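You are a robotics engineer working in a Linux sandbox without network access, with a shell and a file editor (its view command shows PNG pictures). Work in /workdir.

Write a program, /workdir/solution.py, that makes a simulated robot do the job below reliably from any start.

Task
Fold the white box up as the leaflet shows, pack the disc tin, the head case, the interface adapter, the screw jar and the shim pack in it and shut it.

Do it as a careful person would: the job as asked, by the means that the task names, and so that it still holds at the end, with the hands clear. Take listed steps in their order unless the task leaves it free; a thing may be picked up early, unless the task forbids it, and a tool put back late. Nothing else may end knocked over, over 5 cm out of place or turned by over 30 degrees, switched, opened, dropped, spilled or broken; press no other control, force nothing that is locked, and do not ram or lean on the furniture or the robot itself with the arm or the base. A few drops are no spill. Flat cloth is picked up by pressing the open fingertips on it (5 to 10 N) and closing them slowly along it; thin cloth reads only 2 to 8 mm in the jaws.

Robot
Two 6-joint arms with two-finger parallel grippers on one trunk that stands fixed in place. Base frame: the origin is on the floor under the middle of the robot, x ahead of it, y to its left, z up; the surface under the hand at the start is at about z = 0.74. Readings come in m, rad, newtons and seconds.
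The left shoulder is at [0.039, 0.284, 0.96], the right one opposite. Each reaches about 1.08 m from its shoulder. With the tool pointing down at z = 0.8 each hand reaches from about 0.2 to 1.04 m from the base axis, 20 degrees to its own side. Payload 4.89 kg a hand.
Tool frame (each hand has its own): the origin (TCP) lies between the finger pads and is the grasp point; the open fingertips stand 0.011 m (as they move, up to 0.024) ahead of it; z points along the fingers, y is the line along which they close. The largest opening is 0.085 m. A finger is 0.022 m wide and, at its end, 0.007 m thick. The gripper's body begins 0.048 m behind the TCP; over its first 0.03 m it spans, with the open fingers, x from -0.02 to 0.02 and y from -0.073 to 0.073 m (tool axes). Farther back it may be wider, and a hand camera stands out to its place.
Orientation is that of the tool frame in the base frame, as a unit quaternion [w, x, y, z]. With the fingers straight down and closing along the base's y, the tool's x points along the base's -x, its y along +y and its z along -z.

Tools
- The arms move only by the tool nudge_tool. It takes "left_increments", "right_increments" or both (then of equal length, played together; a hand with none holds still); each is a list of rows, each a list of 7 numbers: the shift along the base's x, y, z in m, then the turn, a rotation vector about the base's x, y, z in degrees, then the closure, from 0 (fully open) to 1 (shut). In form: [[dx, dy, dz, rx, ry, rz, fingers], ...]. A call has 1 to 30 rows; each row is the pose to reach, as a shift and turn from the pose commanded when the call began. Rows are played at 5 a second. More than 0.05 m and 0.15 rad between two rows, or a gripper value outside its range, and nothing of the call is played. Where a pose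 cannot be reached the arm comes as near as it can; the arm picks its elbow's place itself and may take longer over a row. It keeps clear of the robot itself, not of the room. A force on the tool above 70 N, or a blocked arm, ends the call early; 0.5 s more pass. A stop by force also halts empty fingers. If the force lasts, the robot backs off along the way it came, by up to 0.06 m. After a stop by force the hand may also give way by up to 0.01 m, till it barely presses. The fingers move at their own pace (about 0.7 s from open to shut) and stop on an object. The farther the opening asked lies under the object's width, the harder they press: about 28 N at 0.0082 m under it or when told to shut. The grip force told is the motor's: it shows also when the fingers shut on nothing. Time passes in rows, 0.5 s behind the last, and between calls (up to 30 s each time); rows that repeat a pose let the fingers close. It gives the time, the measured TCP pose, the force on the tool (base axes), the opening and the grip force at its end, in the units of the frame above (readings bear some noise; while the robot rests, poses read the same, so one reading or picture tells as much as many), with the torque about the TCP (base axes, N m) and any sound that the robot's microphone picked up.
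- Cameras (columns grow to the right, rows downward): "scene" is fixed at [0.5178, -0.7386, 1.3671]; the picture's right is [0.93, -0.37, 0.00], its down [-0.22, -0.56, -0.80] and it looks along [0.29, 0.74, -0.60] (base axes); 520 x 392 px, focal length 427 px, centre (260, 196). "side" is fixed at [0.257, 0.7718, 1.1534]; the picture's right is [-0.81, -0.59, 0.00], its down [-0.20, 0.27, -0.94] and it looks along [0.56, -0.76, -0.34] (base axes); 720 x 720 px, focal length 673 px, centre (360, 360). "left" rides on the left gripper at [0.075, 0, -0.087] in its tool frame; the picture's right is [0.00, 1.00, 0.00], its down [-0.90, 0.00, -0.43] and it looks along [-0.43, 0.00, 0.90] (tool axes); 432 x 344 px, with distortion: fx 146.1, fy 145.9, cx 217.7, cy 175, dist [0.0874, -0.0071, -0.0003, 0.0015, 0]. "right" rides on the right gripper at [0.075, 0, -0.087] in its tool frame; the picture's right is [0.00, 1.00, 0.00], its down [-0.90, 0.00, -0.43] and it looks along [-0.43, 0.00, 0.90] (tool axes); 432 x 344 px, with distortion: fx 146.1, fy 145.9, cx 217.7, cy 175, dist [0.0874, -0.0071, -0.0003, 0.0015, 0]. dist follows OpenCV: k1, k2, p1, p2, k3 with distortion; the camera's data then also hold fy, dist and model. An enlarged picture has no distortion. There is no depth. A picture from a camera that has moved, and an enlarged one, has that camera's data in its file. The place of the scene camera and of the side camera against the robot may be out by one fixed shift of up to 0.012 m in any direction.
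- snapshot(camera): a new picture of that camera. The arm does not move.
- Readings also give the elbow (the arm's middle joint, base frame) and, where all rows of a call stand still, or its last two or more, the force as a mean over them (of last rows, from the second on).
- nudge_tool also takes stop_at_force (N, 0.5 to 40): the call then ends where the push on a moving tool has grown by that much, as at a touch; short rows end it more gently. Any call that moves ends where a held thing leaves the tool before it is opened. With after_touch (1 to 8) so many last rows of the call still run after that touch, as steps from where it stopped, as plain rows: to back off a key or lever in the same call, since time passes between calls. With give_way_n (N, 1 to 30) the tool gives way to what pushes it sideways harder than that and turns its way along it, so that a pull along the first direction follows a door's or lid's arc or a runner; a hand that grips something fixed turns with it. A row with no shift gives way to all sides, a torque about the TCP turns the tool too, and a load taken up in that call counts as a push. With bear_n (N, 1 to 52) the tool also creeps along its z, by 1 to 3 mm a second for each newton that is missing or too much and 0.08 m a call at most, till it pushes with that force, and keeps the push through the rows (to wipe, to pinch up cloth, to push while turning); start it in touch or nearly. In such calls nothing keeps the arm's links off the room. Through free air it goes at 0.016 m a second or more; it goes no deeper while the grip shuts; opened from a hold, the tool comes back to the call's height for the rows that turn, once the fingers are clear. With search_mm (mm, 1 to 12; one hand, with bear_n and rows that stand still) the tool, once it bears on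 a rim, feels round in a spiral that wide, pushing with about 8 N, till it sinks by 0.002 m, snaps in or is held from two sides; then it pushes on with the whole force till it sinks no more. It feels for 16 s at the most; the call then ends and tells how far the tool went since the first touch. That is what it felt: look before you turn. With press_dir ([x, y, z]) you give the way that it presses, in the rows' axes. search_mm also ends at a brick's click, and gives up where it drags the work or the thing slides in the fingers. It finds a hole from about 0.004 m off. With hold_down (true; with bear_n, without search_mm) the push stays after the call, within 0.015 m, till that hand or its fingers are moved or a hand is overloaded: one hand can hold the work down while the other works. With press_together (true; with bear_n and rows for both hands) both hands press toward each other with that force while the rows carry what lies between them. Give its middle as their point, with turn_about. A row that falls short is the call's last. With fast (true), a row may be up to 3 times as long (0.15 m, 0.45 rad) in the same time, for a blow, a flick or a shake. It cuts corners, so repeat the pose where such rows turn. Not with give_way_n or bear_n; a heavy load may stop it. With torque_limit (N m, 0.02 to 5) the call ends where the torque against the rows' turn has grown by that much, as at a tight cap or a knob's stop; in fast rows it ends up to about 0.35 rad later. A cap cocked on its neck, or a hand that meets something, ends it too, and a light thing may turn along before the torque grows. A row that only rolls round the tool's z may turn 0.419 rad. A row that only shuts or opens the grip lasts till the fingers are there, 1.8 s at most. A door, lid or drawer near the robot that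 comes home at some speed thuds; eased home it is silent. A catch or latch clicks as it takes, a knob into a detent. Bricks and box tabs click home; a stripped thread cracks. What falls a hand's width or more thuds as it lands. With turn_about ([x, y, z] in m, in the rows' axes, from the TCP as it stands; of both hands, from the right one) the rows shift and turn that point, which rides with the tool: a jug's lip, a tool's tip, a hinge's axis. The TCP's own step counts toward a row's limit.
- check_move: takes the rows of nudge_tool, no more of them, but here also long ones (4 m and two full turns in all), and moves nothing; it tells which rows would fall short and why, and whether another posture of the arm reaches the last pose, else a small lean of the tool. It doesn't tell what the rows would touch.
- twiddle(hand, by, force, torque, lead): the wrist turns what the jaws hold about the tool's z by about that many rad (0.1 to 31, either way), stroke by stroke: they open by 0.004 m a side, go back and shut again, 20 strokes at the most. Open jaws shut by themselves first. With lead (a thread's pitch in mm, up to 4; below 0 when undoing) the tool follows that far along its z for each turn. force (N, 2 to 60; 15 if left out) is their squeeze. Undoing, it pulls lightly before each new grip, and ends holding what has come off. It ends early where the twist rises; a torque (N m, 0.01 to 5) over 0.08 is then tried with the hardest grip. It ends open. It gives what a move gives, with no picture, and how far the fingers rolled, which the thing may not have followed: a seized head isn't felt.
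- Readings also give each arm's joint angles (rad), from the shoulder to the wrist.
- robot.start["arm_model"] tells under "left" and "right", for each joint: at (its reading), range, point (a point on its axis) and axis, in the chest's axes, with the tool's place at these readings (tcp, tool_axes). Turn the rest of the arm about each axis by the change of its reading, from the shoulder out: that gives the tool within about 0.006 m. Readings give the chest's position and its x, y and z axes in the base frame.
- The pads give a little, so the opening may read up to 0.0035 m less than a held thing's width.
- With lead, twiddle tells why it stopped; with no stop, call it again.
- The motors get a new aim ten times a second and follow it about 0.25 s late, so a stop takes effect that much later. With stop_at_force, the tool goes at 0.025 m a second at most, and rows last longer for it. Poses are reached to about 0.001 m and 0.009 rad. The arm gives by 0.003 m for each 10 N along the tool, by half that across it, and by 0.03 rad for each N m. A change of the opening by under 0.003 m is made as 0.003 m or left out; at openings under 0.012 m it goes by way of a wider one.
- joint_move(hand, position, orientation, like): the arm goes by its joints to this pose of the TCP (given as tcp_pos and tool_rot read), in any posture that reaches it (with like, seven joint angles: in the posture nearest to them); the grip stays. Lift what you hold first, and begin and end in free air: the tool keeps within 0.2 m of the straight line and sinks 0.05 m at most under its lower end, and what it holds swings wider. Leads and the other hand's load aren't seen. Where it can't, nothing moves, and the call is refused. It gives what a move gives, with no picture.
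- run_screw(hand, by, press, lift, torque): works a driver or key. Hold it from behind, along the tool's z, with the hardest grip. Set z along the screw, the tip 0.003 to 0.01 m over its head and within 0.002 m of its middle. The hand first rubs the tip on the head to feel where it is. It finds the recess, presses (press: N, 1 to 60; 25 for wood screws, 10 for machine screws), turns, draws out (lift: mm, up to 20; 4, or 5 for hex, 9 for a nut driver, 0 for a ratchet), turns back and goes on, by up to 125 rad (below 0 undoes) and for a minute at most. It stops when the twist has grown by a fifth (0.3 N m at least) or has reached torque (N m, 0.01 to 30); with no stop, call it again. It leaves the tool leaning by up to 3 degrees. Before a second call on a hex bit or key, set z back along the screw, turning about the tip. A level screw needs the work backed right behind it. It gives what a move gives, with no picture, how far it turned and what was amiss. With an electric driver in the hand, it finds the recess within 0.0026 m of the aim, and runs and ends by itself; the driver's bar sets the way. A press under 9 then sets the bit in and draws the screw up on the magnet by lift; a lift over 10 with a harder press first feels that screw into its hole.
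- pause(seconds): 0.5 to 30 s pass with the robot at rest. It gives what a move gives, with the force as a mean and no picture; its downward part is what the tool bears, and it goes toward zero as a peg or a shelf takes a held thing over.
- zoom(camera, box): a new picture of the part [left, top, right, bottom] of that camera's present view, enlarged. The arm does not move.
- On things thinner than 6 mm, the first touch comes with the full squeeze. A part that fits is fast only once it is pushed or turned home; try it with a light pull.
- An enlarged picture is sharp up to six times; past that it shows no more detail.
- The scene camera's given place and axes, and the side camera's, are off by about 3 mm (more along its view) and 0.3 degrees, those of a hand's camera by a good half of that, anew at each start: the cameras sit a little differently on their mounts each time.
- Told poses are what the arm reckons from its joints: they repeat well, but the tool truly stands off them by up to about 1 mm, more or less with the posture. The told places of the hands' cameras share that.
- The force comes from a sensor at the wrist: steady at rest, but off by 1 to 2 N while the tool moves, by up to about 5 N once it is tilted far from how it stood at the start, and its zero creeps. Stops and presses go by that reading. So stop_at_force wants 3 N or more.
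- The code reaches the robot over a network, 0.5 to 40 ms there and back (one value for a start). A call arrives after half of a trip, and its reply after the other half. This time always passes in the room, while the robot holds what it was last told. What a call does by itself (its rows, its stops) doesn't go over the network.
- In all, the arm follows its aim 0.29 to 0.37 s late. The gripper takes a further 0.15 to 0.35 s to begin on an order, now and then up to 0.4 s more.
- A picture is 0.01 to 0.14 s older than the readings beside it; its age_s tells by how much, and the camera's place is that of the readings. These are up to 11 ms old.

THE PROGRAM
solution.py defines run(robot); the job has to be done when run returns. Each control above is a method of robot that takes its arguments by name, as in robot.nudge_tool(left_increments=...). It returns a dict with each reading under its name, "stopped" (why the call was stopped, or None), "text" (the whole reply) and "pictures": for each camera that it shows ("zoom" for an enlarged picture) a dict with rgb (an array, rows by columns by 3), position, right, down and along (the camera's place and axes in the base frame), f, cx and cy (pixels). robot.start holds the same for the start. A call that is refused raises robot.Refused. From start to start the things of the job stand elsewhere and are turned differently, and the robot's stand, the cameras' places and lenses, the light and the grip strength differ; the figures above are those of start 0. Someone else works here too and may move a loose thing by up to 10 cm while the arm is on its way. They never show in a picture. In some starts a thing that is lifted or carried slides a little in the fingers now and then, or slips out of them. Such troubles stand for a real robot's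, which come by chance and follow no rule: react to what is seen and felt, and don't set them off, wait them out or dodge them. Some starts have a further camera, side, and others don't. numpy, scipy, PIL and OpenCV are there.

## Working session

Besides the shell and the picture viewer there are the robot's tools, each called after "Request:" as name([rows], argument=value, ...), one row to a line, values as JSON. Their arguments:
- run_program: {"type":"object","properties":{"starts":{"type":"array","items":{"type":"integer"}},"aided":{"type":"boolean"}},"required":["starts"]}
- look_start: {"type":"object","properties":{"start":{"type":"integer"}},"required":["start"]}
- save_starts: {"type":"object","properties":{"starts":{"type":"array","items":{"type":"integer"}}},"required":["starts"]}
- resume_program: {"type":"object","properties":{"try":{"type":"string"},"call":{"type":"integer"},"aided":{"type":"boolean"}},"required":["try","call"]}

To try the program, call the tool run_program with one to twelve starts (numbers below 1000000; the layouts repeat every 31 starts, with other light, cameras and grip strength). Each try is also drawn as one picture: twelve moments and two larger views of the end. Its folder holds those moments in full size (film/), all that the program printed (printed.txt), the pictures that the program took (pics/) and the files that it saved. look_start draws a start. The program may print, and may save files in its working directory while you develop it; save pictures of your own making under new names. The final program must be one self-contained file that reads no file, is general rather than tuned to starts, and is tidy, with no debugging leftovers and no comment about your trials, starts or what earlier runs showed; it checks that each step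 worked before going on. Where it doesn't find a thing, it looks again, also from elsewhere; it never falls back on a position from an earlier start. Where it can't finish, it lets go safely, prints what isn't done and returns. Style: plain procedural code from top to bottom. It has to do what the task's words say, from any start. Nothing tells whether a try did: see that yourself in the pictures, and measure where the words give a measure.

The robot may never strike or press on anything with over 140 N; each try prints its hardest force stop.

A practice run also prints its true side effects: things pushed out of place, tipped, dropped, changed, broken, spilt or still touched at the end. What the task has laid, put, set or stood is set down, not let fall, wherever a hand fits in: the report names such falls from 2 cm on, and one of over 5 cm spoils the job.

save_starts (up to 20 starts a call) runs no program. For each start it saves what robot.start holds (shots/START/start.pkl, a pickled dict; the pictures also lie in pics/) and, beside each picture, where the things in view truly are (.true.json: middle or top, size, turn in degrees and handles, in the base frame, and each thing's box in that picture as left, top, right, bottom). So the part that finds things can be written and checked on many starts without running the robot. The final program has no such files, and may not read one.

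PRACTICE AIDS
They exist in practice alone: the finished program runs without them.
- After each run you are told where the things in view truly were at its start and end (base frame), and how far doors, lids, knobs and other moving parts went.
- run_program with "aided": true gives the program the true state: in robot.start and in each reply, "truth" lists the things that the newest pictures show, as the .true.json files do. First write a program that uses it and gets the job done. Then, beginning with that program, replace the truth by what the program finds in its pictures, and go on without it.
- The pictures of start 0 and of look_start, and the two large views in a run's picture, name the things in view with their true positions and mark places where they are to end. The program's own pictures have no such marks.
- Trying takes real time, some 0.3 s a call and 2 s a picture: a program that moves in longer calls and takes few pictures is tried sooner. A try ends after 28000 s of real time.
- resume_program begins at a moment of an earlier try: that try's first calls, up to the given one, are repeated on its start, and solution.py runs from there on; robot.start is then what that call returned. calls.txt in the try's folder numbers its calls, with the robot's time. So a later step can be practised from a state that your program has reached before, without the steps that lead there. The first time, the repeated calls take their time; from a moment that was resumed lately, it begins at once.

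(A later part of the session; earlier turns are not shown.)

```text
truly, at the start (base frame, m): white box middle [0.791, -0.089, 0.741], turned 8.0 degrees; disc tin middle [0.966, 0.33, 0.748], turned 35.0 degrees; white box inside top [0.791, -0.087, 0.743], turned 8.0 degrees; head case middle [0.727, 0.336, 0.749], turned 173.0 degrees; interface adapter middle [0.933, -0.353, 0.748], turned -88.0 degrees; screw jar middle [0.624, -0.151, 0.75], turned -84.0 degrees; shim pack middle [0.669, -0.382, 0.748], turned 53.0 degrees; white box left front ear middle [0.696, -0.206, 0.741], turned to -0.0 degrees (shut 90.0, open 0.0); white box inner wall middle [0.813, -0.243, 0.741], turned to 0.0 degrees (shut 90.0, open 0.0); white box wall top middle [0.809, -0.216, 0.741], turned to -0.0 degrees (shut 90.0, open 0.0); white box left lid wing middle [0.665, 0.095, 0.741], turned to 0.0 degrees (shut 90.0, open 0.0); white box lid flap middle [0.752, 0.195, 0.741], turned to 0.0 degrees (shut 90.0, open 0.0); white box front wall middle [0.805, -0.189, 0.741], turned to -0.0 degrees (shut 90.0, open 0.0); white box left side middle [0.682, -0.104, 0.741], turned to 0.0 degrees (shut 90.0, open 0.0); white box lid middle [0.765, 0.105, 0.741], turned to 0.0 degrees (shut 90.0, open 0.0); white box left back ear middle [0.668, -0.005, 0.741], turned to 0.0 degrees (shut 90.0, open 0.0)
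truly, at the end (base frame, m): white box middle [0.704, -0.01, 0.741], turned -3.0 degrees; disc tin middle [0.669, -0.033, 0.751], turned 127.0 degrees; white box inside top [0.704, -0.009, 0.743], turned -3.0 degrees; head case middle [0.742, -0.047, 0.752], turned 176.0 degrees; interface adapter middle [0.755, 0.01, 0.751], turned -93.0 degrees; screw jar middle [0.66, 0.017, 0.753], turned -28.0 degrees; shim pack middle [0.707, 0.015, 0.751], turned 87.0 degrees; white box left front ear middle [0.643, -0.081, 0.766], turned to 89.6 degrees (shut 90.0, open 0.0); white box wall top middle [0.7, -0.084, 0.789], turned to 90.8 degrees (shut 90.0, open 0.0); white box front wall middle [0.7, -0.087, 0.766], turned to 89.4 degrees (shut 90.0, open 0.0); white box left back ear middle [0.648, 0.063, 0.766], turned to 95.9 degrees (shut 90.0, open 0.0); white box inner wall middle [0.701, -0.08, 0.766], turned to 88.4 degrees (shut 90.0, open 0.0); white box lid flap middle [0.701, -0.074, 0.766], turned to 96.7 degrees (shut 90.0, open 0.0); white box back wall middle [0.708, 0.066, 0.766], turned to 90.7 degrees (shut 90.0, open 0.0); white box right front ear middle [0.758, -0.087, 0.766], turned to 89.6 degrees (shut 90.0, open 0.0)
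truly, parts that move: white box left front ear turns from 90 (shut) to 0 (open) degrees: -0 at the start, -5.5 to 145 on the way, 89.6 at the end; white box inner wall turns from 90 (shut) to 0 (open) degrees: 0 at the start, 0 to 108.6 on the way, 88.4 at the end; white box wall top turns from 90 (shut) to 0 (open) degrees: -0 at the start, -0.1 to 125.5 on the way, 90.8 at the end; white box left lid wing turns from 90 (shut) to 0 (open) degrees: 0 at the start, -7.1 to 92.9 on the way, 87.8 at the end; white box lid flap turns from 90 (shut) to 0 (open) degrees: 0 at the start, -0.2 to 163.3 on the way, 96.7 at the end; white box front wall turns from 90 (shut) to 0 (open) degrees: -0 at the start, -0 to 89.9 on the way, 89.4 at the end; white box left side turns from 90 (shut) to 0 (open) degrees: 0 at the start, 0 to 137.2 on the way, 89.8 at the end; white box lid turns from 90 (shut) to 0 (open) degrees: 0 at the start, -1.2 to 91.2 on the way, 91.2 at the end

start 7014: the program ran to its end; ended at 813 s after 489 calls; force stops 0; side effects: none; picture: runs/062_start7014/film.png
truly, at the start (base frame, m): white box middle [0.767, -0.06, 0.741], turned -14.0 degrees; disc tin middle [0.687, 0.351, 0.748], turned 140.0 degrees; white box inside top [0.767, -0.058, 0.743], turned -14.0 degrees; head case middle [0.877, 0.428, 0.749], turned -38.0 degrees; interface adapter middle [1.01, -0.269, 0.748], turned 13.0 degrees; screw jar middle [1.004, -0.186, 0.75], turned -167.0 degrees; shim pack middle [0.683, -0.369, 0.748], turned -22.0 degrees; white box left front ear middle [0.635, -0.132, 0.741], turned to -0.0 degrees (shut 90.0, open 0.0); white box inner wall middle [0.729, -0.21, 0.741], turned to 0.0 degrees (shut 90.0, open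 0.0); white box left lid wing middle [0.718, 0.158, 0.741], turned to 0.0 degrees (shut 90.0, open 0.0); white box wall top middle [0.736, -0.184, 0.741], turned to -0.0 degrees (shut 90.0, open 0.0); white box front wall middle [0.742, -0.158, 0.741], turned to -0.0 degrees (shut 90.0, open 0.0); white box left back ear middle [0.684, 0.064, 0.741], turned to 0.0 degrees (shut 90.0, open 0.0); white box left side middle [0.66, -0.033, 0.741], turned to 0.0 degrees (shut 90.0, open 0.0); white box right front ear middle [0.849, -0.186, 0.741], turned to -0.0 degrees (shut 90.0, open 0.0); white box lid middle [0.815, 0.131, 0.741], turned to 0.0 degrees (shut 90.0, open 0.0)
truly, at the end (base frame, m): white box middle [0.7, -0.006, 0.741], turned 0.0 degrees; disc tin middle [0.665, -0.029, 0.751], turned -116.0 degrees; white box inside top [0.7, -0.005, 0.743], turned 0.0 degrees; head case middle [0.738, -0.039, 0.752], turned -1.0 degrees; interface adapter middle [0.749, 0.022, 0.751], turned 90.0 degrees; screw jar middle [0.653, 0.022, 0.753], turned -56.0 degrees; shim pack middle [0.701, 0.02, 0.751], turned 91.0 degrees; white box left front ear middle [0.643, -0.08, 0.766], turned to 89.6 degrees (shut 90.0, open 0.0); white box wall top middle [0.7, -0.08, 0.789], turned to 92.0 degrees (shut 90.0, open 0.0); white box left back ear middle [0.641, 0.064, 0.766], turned to 96.5 degrees (shut 90.0, open 0.0); white box front wall middle [0.7, -0.083, 0.766], turned to 89.4 degrees (shut 90.0, open 0.0); white box inner wall middle [0.7, -0.076, 0.766], turned to 87.2 degrees (shut 90.0, open 0.0); white box back wall middle [0.7, 0.07, 0.766], turned to 90.7 degrees (shut 90.0, open 0.0); white box lid flap middle [0.7, -0.07, 0.764], turned to 97.5 degrees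 (shut 90.0, open 0.0); white box right front ear middle [0.758, -0.08, 0.766], turned to 89.6 degrees (shut 90.0, open 0.0)
truly, parts that move: white box left front ear turns from 90 (shut) to 0 (open) degrees: -0 at the start, -5.4 to 148.1 on the way, 89.6 at the end; white box inner wall turns from 90 (shut) to 0 (open) degrees: 0 at the start, -0.4 to 109 on the way, 87.2 at the end; white box left lid wing turns from 90 (shut) to 0 (open) degrees: 0 at the start, -7.9 to 93.4 on the way, 87.8 at the end; white box wall top turns from 90 (shut) to 0 (open) degrees: -0 at the start, -0 to 117.2 on the way, 92 at the end; white box front wall turns from 90 (shut) to 0 (open) degrees: -0 at the start, -0 to 89.9 on the way, 89.4 at the end; white box left back ear turns from 90 (shut) to 0 (open) degrees: 0 at the start, -5.3 to 165.1 on the way, 96.5 at the end; white box left side turns from 90 (shut) to 0 (open) degrees: 0 at the start, 0 to 137.1 on the way, 89.8 at the end; white box right front ear turns from 90 (shut) to 0 (open) degrees: -0 at the start, -4.8 to 144.3 on the way, 89.6 at the end

start 7016: the program ran to its end; ended at 808 s after 468 calls; force stops 0; side effects: none; picture: runs/062_start7016/film.png
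truly, at the start (base frame, m): white box middle [0.789, -0.015, 0.741], turned -2.0 degrees; disc tin middle [0.635, 0.149, 0.748], turned -11.0 degrees; white box inside top [0.789, -0.013, 0.743], turned -2.0 degrees; head case middle [0.64, 0.286, 0.749], turned 156.0 degrees; interface adapter middle [0.611, 0.033, 0.748], turned -19.0 degrees; screw jar middle [0.968, -0.31, 0.75], turned 14.0 degrees; shim pack middle [0.664, -0.222, 0.748], turned -147.0 degrees; white box left lid wing middle [0.695, 0.187, 0.741], turned to 0.0 degrees (shut 90.0, open 0.0); white box left front ear middle [0.676, -0.114, 0.741], turned to -0.0 degrees (shut 90.0, open 0.0); white box left back ear middle [0.682, 0.088, 0.741], turned to 0.0 degrees (shut 90.0, open 0.0); white box left side middle [0.679, -0.012, 0.741], turned to 0.0 degrees (shut 90.0, open 0.0); white box inner wall middle [0.785, -0.17, 0.741], turned to 0.0 degrees (shut 90.0, open 0.0); white box lid middle [0.795, 0.181, 0.741], turned to 0.0 degrees (shut 90.0, open 0.0); white box wall top middle [0.786, -0.143, 0.741], turned to -0.0 degrees (shut 90.0, open 0.0); white box front wall middle [0.787, -0.116, 0.741], turned to -0.0 degrees (shut 90.0, open 0.0); white box lid flap middle [0.798, 0.272, 0.741], turned to 0.0 degrees (shut 90.0, open 0.0)
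truly, at the end (base frame, m): white box middle [0.702, -0.005, 0.741], turned -1.0 degrees; disc tin middle [0.667, -0.029, 0.751], turned 105.0 degrees; white box inside top [0.702, -0.003, 0.743], turned -1.0 degrees; head case middle [0.741, -0.039, 0.752], turned 178.0 degrees; interface adapter middle [0.751, 0.021, 0.751], turned 89.0 degrees; screw jar middle [0.656, 0.022, 0.753], turned 97.0 degrees; shim pack middle [0.704, 0.021, 0.751], turned -90.0 degrees; white box left front ear middle [0.643, -0.077, 0.766], turned to 89.6 degrees (shut 90.0, open 0.0); white box wall top middle [0.7, -0.079, 0.79], turned to 89.9 degrees (shut 90.0, open 0.0); white box left back ear middle [0.643, 0.067, 0.766], turned to 95.8 degrees (shut 90.0, open 0.0); white box front wall middle [0.7, -0.082, 0.766], turned to 89.4 degrees (shut 90.0, open 0.0); white box inner wall middle [0.7, -0.075, 0.766], turned to 89.3 degrees (shut 90.0, open 0.0); white box back wall middle [0.703, 0.071, 0.766], turned to 90.7 degrees (shut 90.0, open 0.0); white box lid flap middle [0.7, -0.069, 0.765], turned to 96.0 degrees (shut 90.0, open 0.0); white box right front ear middle [0.758, -0.08, 0.766], turned to 89.6 degrees (shut 90.0, open 0.0)
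truly, parts that move: white box left lid wing turns from 90 (shut) to 0 (open) degrees: 0 at the start, -7 to 94 on the way, 87.8 at the end; white box left front ear turns from 90 (shut) to 0 (open) degrees: -0 at the start, -4.7 to 147.5 on the way, 89.6 at the end; white box left back ear turns from 90 (shut) to 0 (open) degrees: 0 at the start, -4.7 to 163.9 on the way, 95.8 at the end; white box left side turns from 90 (shut) to 0 (open) degrees: 0 at the start, 0 to 136.8 on the way, 89.8 at the end; white box inner wall turns from 90 (shut) to 0 (open) degrees: 0 at the start, -0.2 to 108.9 on the way, 89.3 at the end; white box lid turns from 90 (shut) to 0 (open) degrees: 0 at the start, -1.3 to 91.6 on the way, 91.6 at the end; white box wall top turns from 90 (shut) to 0 (open) degrees: -0 at the start, -0 to 127.5 on the way, 89.9 at the end; white box front wall turns from 90 (shut) to 0 (open) degrees: -0 at the start, -0 to 89.9 on the way, 89.4 at the end

start 7018: the program ran to its end; ended at 789 s after 490 calls; force stops 0; side effects: none; picture: runs/062_start7018/film.png
truly, at the start (base frame, m): white box middle [0.786, -0.057, 0.741], turned -31.0 degrees; disc tin middle [0.697, 0.185, 0.748], turned 119.0 degrees; white box inside top [0.786, -0.055, 0.743], turned -31.0 degrees; head case middle [0.945, 0.287, 0.749], turned 38.0 degrees; interface adapter middle [0.714, -0.333, 0.748], turned -61.0 degrees; screw jar middle [0.917, -0.423, 0.75], turned -4.0 degrees; shim pack middle [0.833, -0.345, 0.748], turned 82.0 degrees; white box left side middle [0.69, 0.0, 0.741], turned to 0.0 degrees (shut 90.0, open 0.0); white box left back ear middle [0.742, 0.086, 0.741], turned to 0.0 degrees (shut 90.0, open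 0.0); white box left front ear middle [0.638, -0.088, 0.741], turned to -0.0 degrees (shut 90.0, open 0.0); white box left lid wing middle [0.801, 0.166, 0.741], turned to 0.0 degrees (shut 90.0, open 0.0); white box inner wall middle [0.706, -0.19, 0.741], turned to 0.0 degrees (shut 90.0, open 0.0); white box back wall middle [0.837, 0.03, 0.741], turned to -0.0 degrees (shut 90.0, open 0.0); white box wall top middle [0.72, -0.167, 0.741], turned to -0.0 degrees (shut 90.0, open 0.0); white box right front ear middle [0.828, -0.201, 0.741], turned to -0.0 degrees (shut 90.0, open 0.0); white box front wall middle [0.734, -0.143, 0.741], turned to -0.0 degrees (shut 90.0, open 0.0)
truly, at the end (base frame, m): white box middle [0.7, -0.005, 0.741], turned -1.0 degrees; disc tin middle [0.666, -0.028, 0.751], turned -131.0 degrees; white box inside top [0.7, -0.003, 0.743], turned -1.0 degrees; head case middle [0.739, -0.038, 0.752], turned 177.0 degrees; interface adapter middle [0.751, 0.021, 0.751], turned 88.0 degrees; screw jar middle [0.652, 0.031, 0.759], turned 176.0 degrees; shim pack middle [0.703, 0.02, 0.751], turned 89.0 degrees; white box left front ear middle [0.642, -0.077, 0.766], turned to 89.6 degrees (shut 90.0, open 0.0); white box wall top middle [0.699, -0.078, 0.79], turned to 90.0 degrees (shut 90.0, open 0.0); white box left back ear middle [0.642, 0.067, 0.765], turned to 95.5 degrees (shut 90.0, open 0.0); white box front wall middle [0.699, -0.082, 0.766], turned to 89.4 degrees (shut 90.0, open 0.0); white box inner wall middle [0.699, -0.074, 0.766], turned to 89.2 degrees (shut 90.0, open 0.0); white box back wall middle [0.702, 0.072, 0.766], turned to 90.7 degrees (shut 90.0, open 0.0); white box lid flap middle [0.699, -0.068,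 0.763], turned to 96.7 degrees (shut 90.0, open 0.0); white box right front ear middle [0.756, -0.079, 0.766], turned to 89.6 degrees (shut 90.0, open 0.0)
truly, parts that move: white box left side turns from 90 (shut) to 0 (open) degrees: 0 at the start, 0 to 137 on the way, 90 at the end; white box left back ear turns from 90 (shut) to 0 (open) degrees: 0 at the start, -5.1 to 163.8 on the way, 95.5 at the end; white box left front ear turns from 90 (shut) to 0 (open) degrees: -0 at the start, -5.1 to 146.7 on the way, 89.6 at the end; white box left lid wing turns from 90 (shut) to 0 (open) degrees: 0 at the start, -7.4 to 95.4 on the way, 87.8 at the end; white box inner wall turns from 90 (shut) to 0 (open) degrees: 0 at the start, -0.1 to 109 on the way, 89.2 at the end; white box back wall turns from 90 (shut) to 0 (open) degrees: -0 at the start, -1 to 90.7 on the way, 90.7 at the end; white box wall top turns from 90 (shut) to 0 (open) degrees: -0 at the start, -0 to 125.7 on the way, 90 at the end; white box right front ear turns from 90 (shut) to 0 (open) degrees: -0 at the start, -4.1 to 146.3 on the way, 89.6 at the end

start 7020: the program ran to its end; ended at 784 s after 468 calls; force stops 0; side effects: none; picture: runs/062_start7020/film.png
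truly, at the start (base frame, m): white box middle [0.809, -0.04, 0.741], turned 1.0 degrees; disc tin middle [0.789, 0.373, 0.748], turned -34.0 degrees; white box inside top [0.809, -0.038, 0.743], turned 1.0 degrees; head case middle [1.079, 0.225, 0.749], turned 159.0 degrees; interface adapter middle [0.678, -0.301, 0.748], turned 153.0 degrees; screw jar middle [0.636, -0.204, 0.75], turned 128.0 degrees; shim pack middle [0.629, -0.119, 0.748], turned 124.0 degrees; white box left front ear middle [0.701, -0.144, 0.741], turned to -0.0 degrees (shut 90.0, open 0.0); white box inner wall middle [0.812, -0.195, 0.741], turned to 0.0 degrees (shut 90.0, open 0.0); white box wall top middle [0.812, -0.168, 0.741], turned to -0.0 degrees (shut 90.0, open 0.0); white box front wall middle [0.811, -0.14, 0.741], turned to -0.0 degrees (shut 90.0, open 0.0); white box left lid wing middle [0.704, 0.157, 0.741], turned to 0.0 degrees (shut 90.0, open 0.0); white box left side middle [0.698, -0.042, 0.741], turned to 0.0 degrees (shut 90.0, open 0.0); white box left back ear middle [0.696, 0.058, 0.741], turned to 0.0 degrees (shut 90.0, open 0.0); white box lid flap middle [0.802, 0.248, 0.741], turned to 0.0 degrees (shut 90.0, open 0.0); white box lid middle [0.805, 0.157, 0.741], turned to 0.0 degrees (shut 90.0, open 0.0)
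truly, at the end (base frame, m): white box middle [0.701, -0.006, 0.741], turned 1.0 degrees; disc tin middle [0.666, -0.031, 0.751], turned 59.0 degrees; white box inside top [0.701, -0.004, 0.743], turned 1.0 degrees; head case middle [0.741, -0.037, 0.752], turned 1.0 degrees; interface adapter middle [0.75, 0.015, 0.751], turned -89.0 degrees; screw jar middle [0.654, 0.019, 0.753], turned -168.0 degrees; shim pack middle [0.702, 0.017, 0.751], turned -88.0 degrees; white box left front ear middle [0.645, -0.081, 0.766], turned to 89.6 degrees (shut 90.0, open 0.0); white box wall top middle [0.702, -0.08, 0.79], turned to 89.8 degrees (shut 90.0, open 0.0); white box left back ear middle [0.64, 0.063, 0.766], turned to 96.0 degrees (shut 90.0, open 0.0); white box front wall middle [0.702, -0.083, 0.766], turned to 89.4 degrees (shut 90.0, open 0.0); white box inner wall middle [0.702, -0.076, 0.766], turned to 89.4 degrees (shut 90.0, open 0.0); white box back wall middle [0.699, 0.07, 0.766], turned to 90.7 degrees (shut 90.0, open 0.0); white box lid flap middle [0.702, -0.07, 0.764], turned to 96.8 degrees (shut 90.0, open 0.0); white box right front ear middle [0.76, -0.078, 0.766], turned to 89.6 degrees (shut 90.0, open 0.0)
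truly, parts that move: white box left front ear turns from 90 (shut) to 0 (open) degrees: -0 at the start, -6.3 to 147.3 on the way, 89.6 at the end; white box inner wall turns from 90 (shut) to 0 (open) degrees: 0 at the start, 0 to 109.4 on the way, 89.4 at the end; white box wall top turns from 90 (shut) to 0 (open) degrees: -0 at the start, -0 to 122.3 on the way, 89.8 at the end; white box front wall turns from 90 (shut) to 0 (open) degrees: -0 at the start, -0 to 90 on the way, 89.4 at the end; white box left lid wing turns from 90 (shut) to 0 (open) degrees: 0 at the start, -7.7 to 95.4 on the way, 87.8 at the end; white box left side turns from 90 (shut) to 0 (open) degrees: 0 at the start, 0 to 137.6 on the way, 89.8 at the end; white box left back ear turns from 90 (shut) to 0 (open) degrees: 0 at the start, -6.3 to 164.1 on the way, 96 at the end; white box lid flap turns from 90 (shut) to 0 (open) degrees: 0 at the start, 0 to 163.6 on the way, 96.8 at the end

start 7021: the program ran to its end; ended at 813 s after 522 calls; force stops 0; side effects: none; picture: runs/062_start7021/film.png
truly, at the start (base frame, m): white box middle [0.82, -0.133, 0.741], turned 1.0 degrees; disc tin middle [0.725, 0.357, 0.748], turned 4.0 degrees; white box inside top [0.82, -0.131, 0.743], turned 1.0 degrees; head case middle [0.875, 0.404, 0.749], turned 98.0 degrees; interface adapter middle [0.638, 0.059, 0.748], turned -77.0 degrees; screw jar middle [0.675, -0.361, 0.75], turned 124.0 degrees; shim pack middle [0.963, -0.306, 0.748], turned -142.0 degrees; white box left front ear middle [0.711, -0.238, 0.741], turned to -0.0 degrees (shut 90.0, open 0.0); white box left side middle [0.709, -0.135, 0.741], turned to 0.0 degrees (shut 90.0, open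 0.0); white box left lid wing middle [0.715, 0.064, 0.741], turned to 0.0 degrees (shut 90.0, open 0.0); white box wall top middle [0.822, -0.261, 0.741], turned to -0.0 degrees (shut 90.0, open 0.0); white box front wall middle [0.821, -0.234, 0.741], turned to -0.0 degrees (shut 90.0, open 0.0); white box inner wall middle [0.823, -0.288, 0.741], turned to 0.0 degrees (shut 90.0, open 0.0); white box left back ear middle [0.707, -0.035, 0.741], turned to 0.0 degrees (shut 90.0, open 0.0); white box lid flap middle [0.814, 0.154, 0.741], turned to 0.0 degrees (shut 90.0, open 0.0); white box lid middle [0.816, 0.063, 0.741], turned to 0.0 degrees (shut 90.0, open 0.0)
truly, at the end (base frame, m): white box middle [0.698, -0.009, 0.741], turned -1.0 degrees; disc tin middle [0.664, -0.031, 0.751], turned 97.0 degrees; white box inside top [0.698, -0.007, 0.743], turned -1.0 degrees; head case middle [0.736, -0.042, 0.752], turned 177.0 degrees; interface adapter middle [0.747, 0.017, 0.751], turned 90.0 degrees; screw jar middle [0.652, 0.019, 0.753], turned -151.0 degrees; shim pack middle [0.7, 0.016, 0.751], turned -90.0 degrees; white box left front ear middle [0.64, -0.082, 0.765], turned to 89.6 degrees (shut 90.0, open 0.0); white box wall top middle [0.697, -0.082, 0.79], turned to 89.9 degrees (shut 90.0, open 0.0); white box front wall middle [0.697, -0.086, 0.766], turned to 89.4 degrees (shut 90.0, open 0.0); white box left back ear middle [0.639, 0.062, 0.765], turned to 97.0 degrees (shut 90.0, open 0.0); white box inner wall middle [0.697, -0.079, 0.766], turned to 89.3 degrees (shut 90.0, open 0.0); white box lid flap middle [0.697, -0.072, 0.763], turned to 97.3 degrees (shut 90.0, open 0.0); white box back wall middle [0.699, 0.067, 0.766], turned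 to 90.6 degrees (shut 90.0, open 0.0); white box right front ear middle [0.754, -0.083, 0.766], turned to 89.6 degrees (shut 90.0, open 0.0)
truly, parts that move: white box left front ear turns from 90 (shut) to 0 (open) degrees: -0 at the start, -3.8 to 147.4 on the way, 89.6 at the end; white box left side turns from 90 (shut) to 0 (open) degrees: 0 at the start, 0 to 136.3 on the way, 90.5 at the end; white box left lid wing turns from 90 (shut) to 0 (open) degrees: 0 at the start, -7 to 93.4 on the way, 87.9 at the end; white box wall top turns from 90 (shut) to 0 (open) degrees: -0 at the start, -0 to 121.9 on the way, 89.9 at the end; white box front wall turns from 90 (shut) to 0 (open) degrees: -0 at the start, -0 to 90.5 on the way, 89.4 at the end; white box inner wall turns from 90 (shut) to 0 (open) degrees: 0 at the start, 0 to 108.4 on the way, 89.3 at the end; white box left back ear turns from 90 (shut) to 0 (open) degrees: 0 at the start, -3.8 to 166.4 on the way, 97 at the end; white box lid flap turns from 90 (shut) to 0 (open) degrees: 0 at the start, 0 to 164.4 on the way, 97.3 at the end

start 7023: the program ran to its end; ended at 835 s after 480 calls; force stops 0; side effects: none; picture: runs/062_start7023/film.png
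truly, at the start (base frame, m): white box middle [0.805, -0.139, 0.741], turned 0.0 degrees; disc tin middle [0.755, 0.233, 0.748], turned 85.0 degrees; white box inside top [0.805, -0.138, 0.743], turned 0.0 degrees; head case middle [0.93, 0.236, 0.749], turned 94.0 degrees; interface adapter middle [0.997, -0.214, 0.748], turned 86.0 degrees; screw jar middle [0.672, -0.454, 0.75], turned 1.0 degrees; shim pack middle [0.629, -0.127, 0.748], turned -15.0 degrees; white box left front ear middle [0.694, -0.242, 0.741], turned to -0.0 degrees (shut 90.0, open 0.0); white box lid flap middle [0.804, 0.148, 0.741], turned to 0.0 degrees (shut 90.0, open 0.0); white box left lid wing middle [0.704, 0.06, 0.741], turned to 0.0 degrees (shut 90.0, open 0.0); white box left side middle [0.694, -0.14, 0.741], turned to 0.0 degrees (shut 90.0, open 0.0); white box wall top middle [0.805, -0.268, 0.741], turned to -0.0 degrees (shut 90.0, open 0.0); white box inner wall middle [0.805, -0.295, 0.741], turned to 0.0 degrees (shut 90.0, open 0.0); white box lid middle [0.804, 0.057, 0.741], turned to 0.0 degrees (shut 90.0, open 0.0); white box front wall middle [0.805, -0.24, 0.741], turned to -0.0 degrees (shut 90.0, open 0.0); white box left back ear middle [0.694, -0.04, 0.741], turned to 0.0 degrees (shut 90.0, open 0.0)
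truly, at the end (base frame, m): white box middle [0.704, -0.011, 0.741], turned -2.0 degrees; disc tin middle [0.669, -0.033, 0.751], turned -170.0 degrees; white box inside top [0.704, -0.009, 0.743], turned -2.0 degrees; head case middle [0.743, -0.045, 0.752], turned 177.0 degrees; interface adapter middle [0.755, 0.014, 0.751], turned 88.0 degrees; screw jar middle [0.658, 0.016, 0.753], turned 93.0 degrees; shim pack middle [0.706, 0.014, 0.751], turned 89.0 degrees; white box left front ear middle [0.644, -0.082, 0.766], turned to 89.6 degrees (shut 90.0, open 0.0); white box wall top middle [0.702, -0.084, 0.79], turned to 89.8 degrees (shut 90.0, open 0.0); white box front wall middle [0.702, -0.087, 0.766], turned to 89.4 degrees (shut 90.0, open 0.0); white box left back ear middle [0.647, 0.062, 0.766], turned to 95.8 degrees (shut 90.0, open 0.0); white box inner wall middle [0.702, -0.08, 0.766], turned to 89.3 degrees (shut 90.0, open 0.0); white box lid flap middle [0.702, -0.074, 0.765], turned to 98.2 degrees (shut 90.0, open 0.0); white box back wall middle [0.706, 0.066, 0.766], turned to 90.7 degrees (shut 90.0, open 0.0); white box right front ear middle [0.759, -0.086, 0.766], turned to 89.6 degrees (shut 90.0, open 0.0)
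truly, parts that move: white box left front ear turns from 90 (shut) to 0 (open) degrees: -0 at the start, -6.7 to 147.7 on the way, 89.6 at the end; white box lid flap turns from 90 (shut) to 0 (open) degrees: 0 at the start, 0 to 165.9 on the way, 98.2 at the end; white box left lid wing turns from 90 (shut) to 0 (open) degrees: 0 at the start, -8.4 to 93.5 on the way, 87.8 at the end; white box left side turns from 90 (shut) to 0 (open) degrees: 0 at the start, 0 to 137.8 on the way, 89.7 at the end; white box wall top turns from 90 (shut) to 0 (open) degrees: -0 at the start, -0 to 125.6 on the way, 89.8 at the end; white box inner wall turns from 90 (shut) to 0 (open) degrees: 0 at the start, 0 to 108.9 on the way, 89.3 at the end; white box lid turns from 90 (shut) to 0 (open) degrees: 0 at the start, -1.6 to 91.2 on the way, 91.2 at the end; white box front wall turns from 90 (shut) to 0 (open) degrees: -0 at the start, -0 to 90.4 on the way, 89.4 at the end

start 7024: the program ran to its end; ended at 805 s after 463 calls; force stops 0; side effects: none; picture: runs/062_start7024/film.png
truly, at the start (base frame, m): white box middle [0.752, -0.113, 0.741], turned -9.0 degrees; disc tin middle [0.692, 0.337, 0.748], turned 54.0 degrees; white box inside top [0.752, -0.111, 0.743], turned -9.0 degrees; head case middle [0.629, 0.065, 0.749], turned 32.0 degrees; interface adapter middle [0.934, -0.258, 0.748], turned 69.0 degrees; screw jar middle [0.703, -0.369, 0.75], turned 75.0 degrees; shim pack middle [1.062, -0.312, 0.748], turned 128.0 degrees; white box inner wall middle [0.728, -0.266, 0.741], turned to 0.0 degrees (shut 90.0, open 0.0); white box left lid wing middle [0.684, 0.1, 0.741], turned to 0.0 degrees (shut 90.0, open 0.0); white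 box wall top middle [0.732, -0.239, 0.741], turned to -0.0 degrees (shut 90.0, open 0.0); white box left front ear middle [0.627, -0.197, 0.741], turned to -0.0 degrees (shut 90.0, open 0.0); white box left back ear middle [0.658, 0.003, 0.741], turned to 0.0 degrees (shut 90.0, open 0.0); white box front wall middle [0.737, -0.212, 0.741], turned to -0.0 degrees (shut 90.0, open 0.0); white box lid middle [0.782, 0.081, 0.741], turned to 0.0 degrees (shut 90.0, open 0.0); white box left side middle [0.643, -0.096, 0.741], turned to 0.0 degrees (shut 90.0, open 0.0); white box lid flap middle [0.796, 0.171, 0.741], turned to 0.0 degrees (shut 90.0, open 0.0)
truly, at the end (base frame, m): white box middle [0.701, -0.001, 0.741], turned -1.0 degrees; disc tin middle [0.668, -0.025, 0.751], turned 154.0 degrees; white box inside top [0.701, 0.001, 0.743], turned -1.0 degrees; head case middle [0.741, -0.036, 0.752], turned 178.0 degrees; interface adapter middle [0.752, 0.024, 0.751], turned 89.0 degrees; screw jar middle [0.657, 0.025, 0.753], turned 160.0 degrees; shim pack middle [0.704, 0.023, 0.751], turned 90.0 degrees; white box left front ear middle [0.643, -0.074, 0.765], turned to 89.6 degrees (shut 90.0, open 0.0); white box wall top middle [0.7, -0.075, 0.79], turned to 90.0 degrees (shut 90.0, open 0.0); white box left back ear middle [0.642, 0.07, 0.765], turned to 96.9 degrees (shut 90.0, open 0.0); white box front wall middle [0.7, -0.078, 0.766], turned to 89.4 degrees (shut 90.0, open 0.0); white box back wall middle [0.702, 0.075, 0.766], turned to 90.7 degrees (shut 90.0, open 0.0); white box inner wall middle [0.7, -0.071, 0.766], turned to 89.1 degrees (shut 90.0, open 0.0); white box lid flap middle [0.7, -0.065, 0.765], turned to 97.3 degrees (shut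 90.0, open 0.0); white box right front ear middle [0.757, -0.075, 0.766], turned to 89.6 degrees (shut 90.0, open 0.0)
truly, parts that move: white box inner wall turns from 90 (shut) to 0 (open) degrees: 0 at the start, -0.2 to 109.4 on the way, 89.1 at the end; white box left lid wing turns from 90 (shut) to 0 (open) degrees: 0 at the start, -7.5 to 95 on the way, 87.8 at the end; white box wall top turns from 90 (shut) to 0 (open) degrees: -0 at the start, -0 to 125.9 on the way, 90 at the end; white box left front ear turns from 90 (shut) to 0 (open) degrees: -0 at the start, -4.8 to 146.4 on the way, 89.6 at the end; white box left back ear turns from 90 (shut) to 0 (open) degrees: 0 at the start, -4.7 to 165.8 on the way, 96.9 at the end; white box front wall turns from 90 (shut) to 0 (open) degrees: -0 at the start, -0 to 90.2 on the way, 89.4 at the end; white box lid turns from 90 (shut) to 0 (open) degrees: 0 at the start, -1.3 to 91.4 on the way, 91.4 at the end; white box left side turns from 90 (shut) to 0 (open) degrees: 0 at the start, 0 to 136.8 on the way, 90.1 at the end

start 7025: the program ran to its end; ended at 824 s after 487 calls; force stops 0; side effects: none; picture: runs/062_start7025/film.png
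truly, at the start (base frame, m): white box middle [0.773, 0.017, 0.741], turned -38.0 degrees; disc tin middle [0.72, 0.355, 0.748], turned -46.0 degrees; white box inside top [0.774, 0.018, 0.743], turned -38.0 degrees; head case middle [0.728, 0.254, 0.749], turned -94.0 degrees; interface adapter middle [0.982, -0.092, 0.748], turned 157.0 degrees; screw jar middle [0.707, -0.29, 0.75], turned 79.0 degrees; shim pack middle [0.818, -0.325, 0.748], turned -172.0 degrees; white box left back ear middle [0.746, 0.164, 0.741], turned to 0.0 degrees (shut 90.0, open 0.0); white box left side middle [0.685, 0.084, 0.741], turned to 0.0 degrees (shut 90.0, open 0.0); white box left lid wing middle [0.814, 0.236, 0.741], turned to 0.0 degrees (shut 90.0, open 0.0); white box left front ear middle [0.623, 0.003, 0.741], turned to -0.0 degrees (shut 90.0, open 0.0); white box back wall middle [0.834, 0.097, 0.741], turned to -0.0 degrees (shut 90.0, open 0.0); white box inner wall middle [0.678, -0.106, 0.741], turned to 0.0 degrees (shut 90.0, open 0.0); white box lid middle [0.892, 0.172, 0.741], turned to 0.0 degrees (shut 90.0, open 0.0); white box wall top middle [0.695, -0.085, 0.741], turned to -0.0 degrees (shut 90.0, open 0.0); white box front wall middle [0.711, -0.063, 0.741], turned to -0.0 degrees (shut 90.0, open 0.0)
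truly, at the end (base frame, m): white box middle [0.701, -0.01, 0.741], turned -1.0 degrees; disc tin middle [0.666, -0.034, 0.751], turned 49.0 degrees; white box inside top [0.701, -0.009, 0.743], turned -1.0 degrees; head case middle [0.739, -0.041, 0.752], turned 179.0 degrees; interface adapter middle [0.75, 0.01, 0.751], turned -91.0 degrees; screw jar middle [0.654, 0.017, 0.753], turned 157.0 degrees; shim pack middle [0.702, 0.015, 0.751], turned -90.0 degrees; white box left front ear middle [0.643, -0.083, 0.766], turned to 89.6 degrees (shut 90.0, open 0.0); white box wall top middle [0.7, -0.084, 0.79], turned to 88.8 degrees (shut 90.0, open 0.0); white box front wall middle [0.7, -0.087, 0.766], turned to 89.4 degrees (shut 90.0, open 0.0); white box left back ear middle [0.642, 0.061, 0.766], turned to 96.0 degrees (shut 90.0, open 0.0); white box inner wall middle [0.7, -0.08, 0.766], turned to 90.4 degrees (shut 90.0, open 0.0); white box lid flap middle [0.7, -0.074, 0.763], turned to 97.7 degrees (shut 90.0, open 0.0); white box back wall middle [0.702, 0.066, 0.766], turned to 90.7 degrees (shut 90.0, open 0.0); white box right front ear middle [0.758, -0.084, 0.766], turned to 89.6 degrees (shut 90.0, open 0.0)
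truly, parts that move: white box left back ear turns from 90 (shut) to 0 (open) degrees: 0 at the start, -6.5 to 164.1 on the way, 96 at the end; white box left side turns from 90 (shut) to 0 (open) degrees: 0 at the start, 0 to 137.7 on the way, 89.8 at the end; white box left lid wing turns from 90 (shut) to 0 (open) degrees: 0 at the start, -7.8 to 93.9 on the way, 87.8 at the end; white box left front ear turns from 90 (shut) to 0 (open) degrees: -0 at the start, -6.5 to 147.7 on the way, 89.6 at the end; white box back wall turns from 90 (shut) to 0 (open) degrees: -0 at the start, -1.1 to 90.7 on the way, 90.7 at the end; white box inner wall turns from 90 (shut) to 0 (open) degrees: 0 at the start, 0 to 108.3 on the way, 90.4 at the end; white box lid turns from 90 (shut) to 0 (open) degrees: 0 at the start, -1.4 to 92.1 on the way, 92.1 at the end; white box wall top turns from 90 (shut) to 0 (open) degrees: -0 at the start, -0 to 118.1 on the way, 88.8 at the end
```

```bash
cd /workdir && cp -r src src_062 && cp solution.py solution_062.py && wc -l solution.py && ls runs | tail -20 && ls runs/062_start7018
```

```text
1573 solution.py
060_start6220
060_start6223
060_start6226
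060_start6230
061_start6232
061_start6235
061_start6243
061_start6247
062_start7006
062_start7008
062_start7010
062_start7012
062_start7014
062_start7016
062_start7018
062_start7020
062_start7021
062_start7023
062_start7024
062_start7025
calls.txt
film
film.png
pics
printed.txt
solution.py
```

View /workdir/runs/062_start7018/film.png

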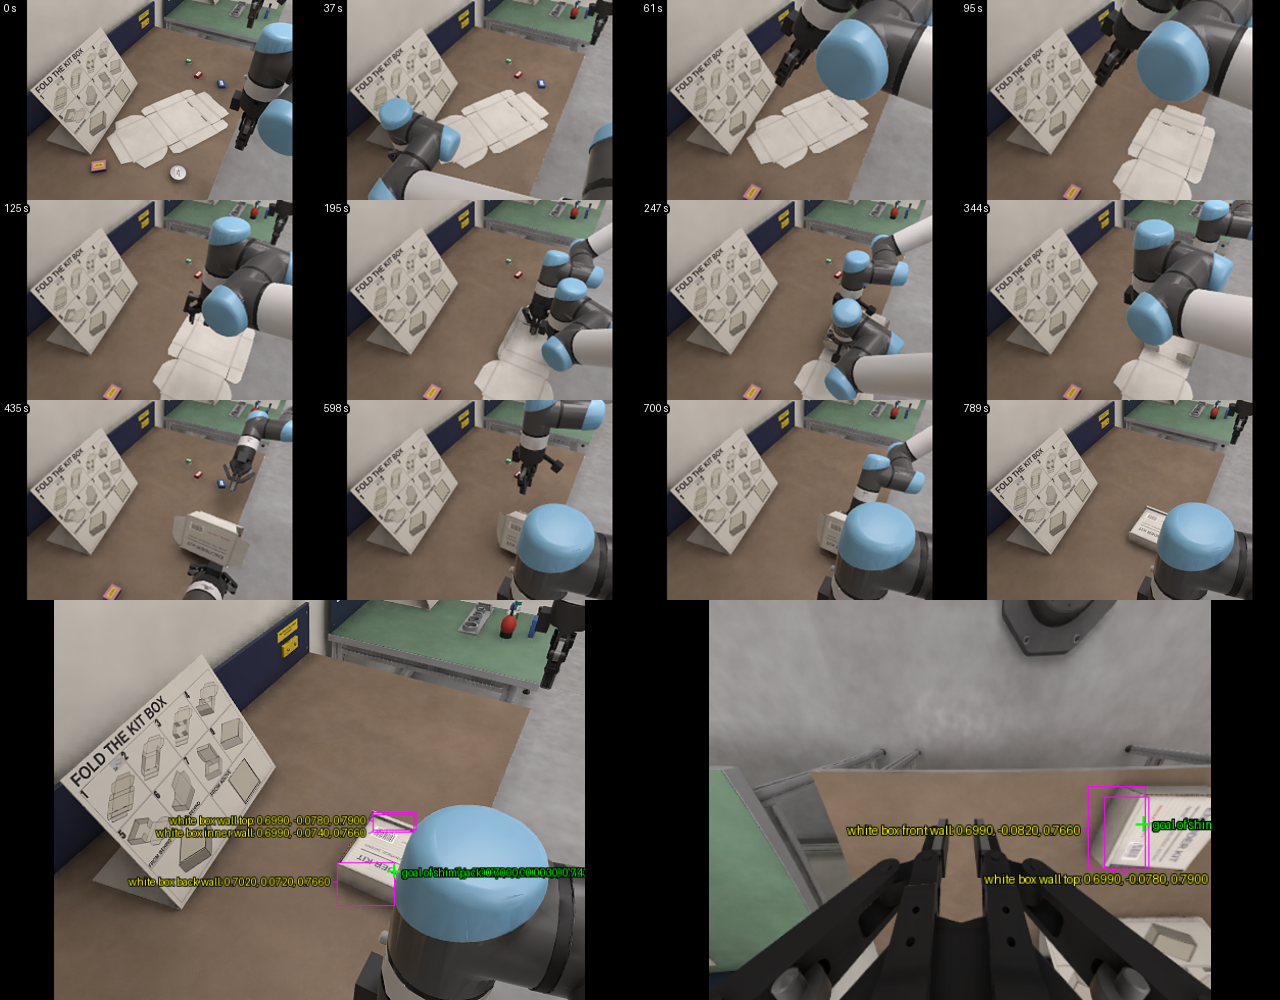

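```bash
cd /workdir && cat runs/062_start7018/printed.txt; wc -l runs/062_start70*/calls.txt; ls runs/062_start7018/pics | wc -l; ls runs/062_start7018/film; tail -150 runs/062_start7018/calls.txt | cut -c1-150
```

```text
   489 runs/062_start7006/calls.txt
   476 runs/062_start7008/calls.txt
   454 runs/062_start7010/calls.txt
   446 runs/062_start7012/calls.txt
   489 runs/062_start7014/calls.txt
   468 runs/062_start7016/calls.txt
   490 runs/062_start7018/calls.txt
   468 runs/062_start7020/calls.txt
   522 runs/062_start7021/calls.txt
   480 runs/062_start7023/calls.txt
   463 runs/062_start7024/calls.txt
   487 runs/062_start7025/calls.txt
  5732 total
304
00_0s.png
01_37s.png
02_61s.png
03_95s.png
04_125s.png
05_195s.png
06_247s.png
07_344s.png
08_435s.png
09_598s.png
10_700s.png
11_789s.png
341 591.3 s nudge_tool
342 593.3 s nudge_tool
343 594.3 s nudge_tool
344 597.9 s nudge_tool
345 598.9 s pause
346 598.9 s snapshot
347 598.9 s zoom
348 599.0 s zoom
349 602.4 s nudge_tool
350 603.4 s pause
351 603.4 s snapshot
352 603.4 s zoom
353 604.9 s nudge_tool
354 606.9 s nudge_tool
355 608.3 s nudge_tool
356 609.7 s nudge_tool
357 613.5 s nudge_tool
358 615.5 s nudge_tool
359 616.7 s nudge_tool
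360 620.3 s nudge_tool
361 621.3 s pause
362 621.3 s snapshot
363 621.3 s zoom
364 621.3 s zoom
365 624.0 s nudge_tool
366 625.0 s pause
367 625.0 s snapshot
368 625.0 s zoom
369 625.0 s zoom
370 626.0 s pause
371 626.1 s snapshot
372 626.1 s zoom
373 626.1 s zoom
374 627.9 s nudge_tool
375 628.9 s pause
376 628.9 s snapshot
377 629.0 s zoom
378 629.0 s zoom
379 630.0 s pause
380 630.0 s snapshot
381 630.0 s zoom
382 630.0 s zoom
383 632.9 s nudge_tool
384 635.5 s nudge_tool
385 636.5 s pause
386 636.5 s snapshot
387 636.6 s zoom
388 640.8 s nudge_tool
389 642.2 s nudge_tool
390 644.2 s nudge_tool
391 646.4 s nudge_tool
392 647.8 s nudge_tool
393 652.2 s nudge_tool
394 654.6 s nudge_tool
395 656.3 s nudge_tool
396 658.7 s nudge_tool
397 659.7 s nudge_tool
398 663.3 s nudge_tool
399 664.3 s pause
400 664.3 s snapshot
401 664.4 s zoom
402 664.4 s zoom
403 668.0 s nudge_tool
404 669.0 s pause
405 669.0 s snapshot
406 669.1 s zoom
407 670.5 s nudge_tool
408 672.6 s nudge_tool
409 674.2 s nudge_tool
410 676.4 s nudge_tool
411 680.2 s nudge_tool
412 681.2 s pause
413 681.2 s snapshot
414 681.3 s zoom
415 684.9 s nudge_tool
416 685.9 s pause
417 685.9 s snapshot
418 685.9 s zoom
419 687.4 s nudge_tool
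420 689.4 s nudge_tool
421 691.0 s nudge_tool
422 692.4 s nudge_tool
423 697.8 s nudge_tool
424 700.2 s nudge_tool
425 701.9 s nudge_tool
426 704.1 s nudge_tool
427 705.1 s nudge_tool
428 708.8 s nudge_tool
429 709.8 s pause
430 709.8 s snapshot
431 709.8 s zoom
432 709.8 s zoom
433 711.2 s nudge_tool
434 712.2 s pause
435 712.3 s snapshot
436 712.3 s zoom
437 713.7 s nudge_tool
438 714.7 s pause
439 714.7 s snapshot
440 714.7 s zoom
441 714.8 s zoom
442 716.2 s nudge_tool
443 717.2 s pause
444 717.2 s snapshot
445 717.2 s zoom
446 720.3 s nudge_tool
447 722.7 s nudge_tool
448 725.3 s nudge_tool
449 726.9 s nudge_tool
450 729.1 s nudge_tool
451 732.1 s nudge_tool
452 734.5 s nudge_tool
453 735.5 s pause
454 735.6 s snapshot
455 735.6 s zoom
456 740.0 s nudge_tool
457 741.2 s nudge_tool
458 742.6 s nudge_tool
459 743.4 s nudge_tool
460 744.2 s nudge_tool
461 745.2 s nudge_tool
462 746.3 s nudge_tool
463 747.4 s nudge_tool
464 748.4 s nudge_tool
465 749.2 s nudge_tool
466 751.2 s nudge_tool
467 753.0 s nudge_tool
468 754.4 s nudge_tool
469 755.8 s nudge_tool
470 757.0 s nudge_tool
471 758.2 s nudge_tool
472 760.1 s nudge_tool
473 761.9 s nudge_tool
474 763.1 s nudge_tool
475 767.3 s nudge_tool
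476 770.9 s nudge_tool
477 771.9 s pause
478 771.9 s snapshot
479 772.0 s zoom
480 772.0 s zoom
481 775.0 s nudge_tool
482 778.7 s nudge_tool
483 780.1 s nudge_tool
484 782.6 s nudge_tool
485 783.6 s pause
486 783.6 s snapshot
487 783.6 s zoom
488 783.6 s zoom
489 785.9 s nudge_tool
490 789.3 s nudge_tool
```

```bash
cd /workdir && ls runs/062_start7018/pics | grep png | tail -62 | tr '\n' ' '
```

```text
311_zoom.png 333_left.png 334_zoom.png 349_right.png 350_zoom.png 351_zoom.png 356_left.png 357_zoom.png 372_right.png 373_zoom.png 374_zoom.png 377_right.png 378_zoom.png 392_right.png 393_zoom.png 394_zoom.png 397_right.png 398_zoom.png 408_right.png 409_zoom.png 410_zoom.png 413_right.png 414_zoom.png 415_zoom.png 417_left.png 418_zoom.png 419_zoom.png 422_right.png 423_zoom.png 424_zoom.png 427_left.png 428_zoom.png 429_zoom.png 433_right.png 434_zoom.png 448_right.png 449_zoom.png 450_zoom.png 453_right.png 454_zoom.png 461_right.png 462_zoom.png 465_right.png 466_zoom.png 479_right.png 480_zoom.png 481_zoom.png 484_right.png 485_zoom.png 488_right.png 489_zoom.png 490_zoom.png 493_right.png 494_zoom.png 503_right.png 504_zoom.png 528_left.png 529_zoom.png 530_zoom.png 537_left.png 538_zoom.png 539_zoom.png 
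```

```bash
cd /workdir && cat > sheet62.py <<'E'
import sys
from PIL import Image, ImageDraw
d=sys.argv[1]; names=sys.argv[3:]
W=400;H=320;n=len(names);c=4;r=(n+c-1)//c
S=Image.new('RGB',(W*c,H*r))
for i,nm in enumerate(names):
    im=Image.open(f'{d}/pics/{nm}.png').convert('RGB'); im.thumbnail((W,H))
    ImageDraw.Draw(im).text((3,3),nm,fill=(255,255,0))
    S.paste(im,((i%c)*W,(i//c)*H))
S.save(sys.argv[2])
E
python3 sheet62.py runs/062_start7018 /tmp/s.png 408_right 409_zoom 413_right 422_right 433_right 434_zoom 448_right 449_zoom 453_right 454_zoom 461_right 465_right 479_right 480_zoom 484_right 488_right
```

```text
(no output)
```

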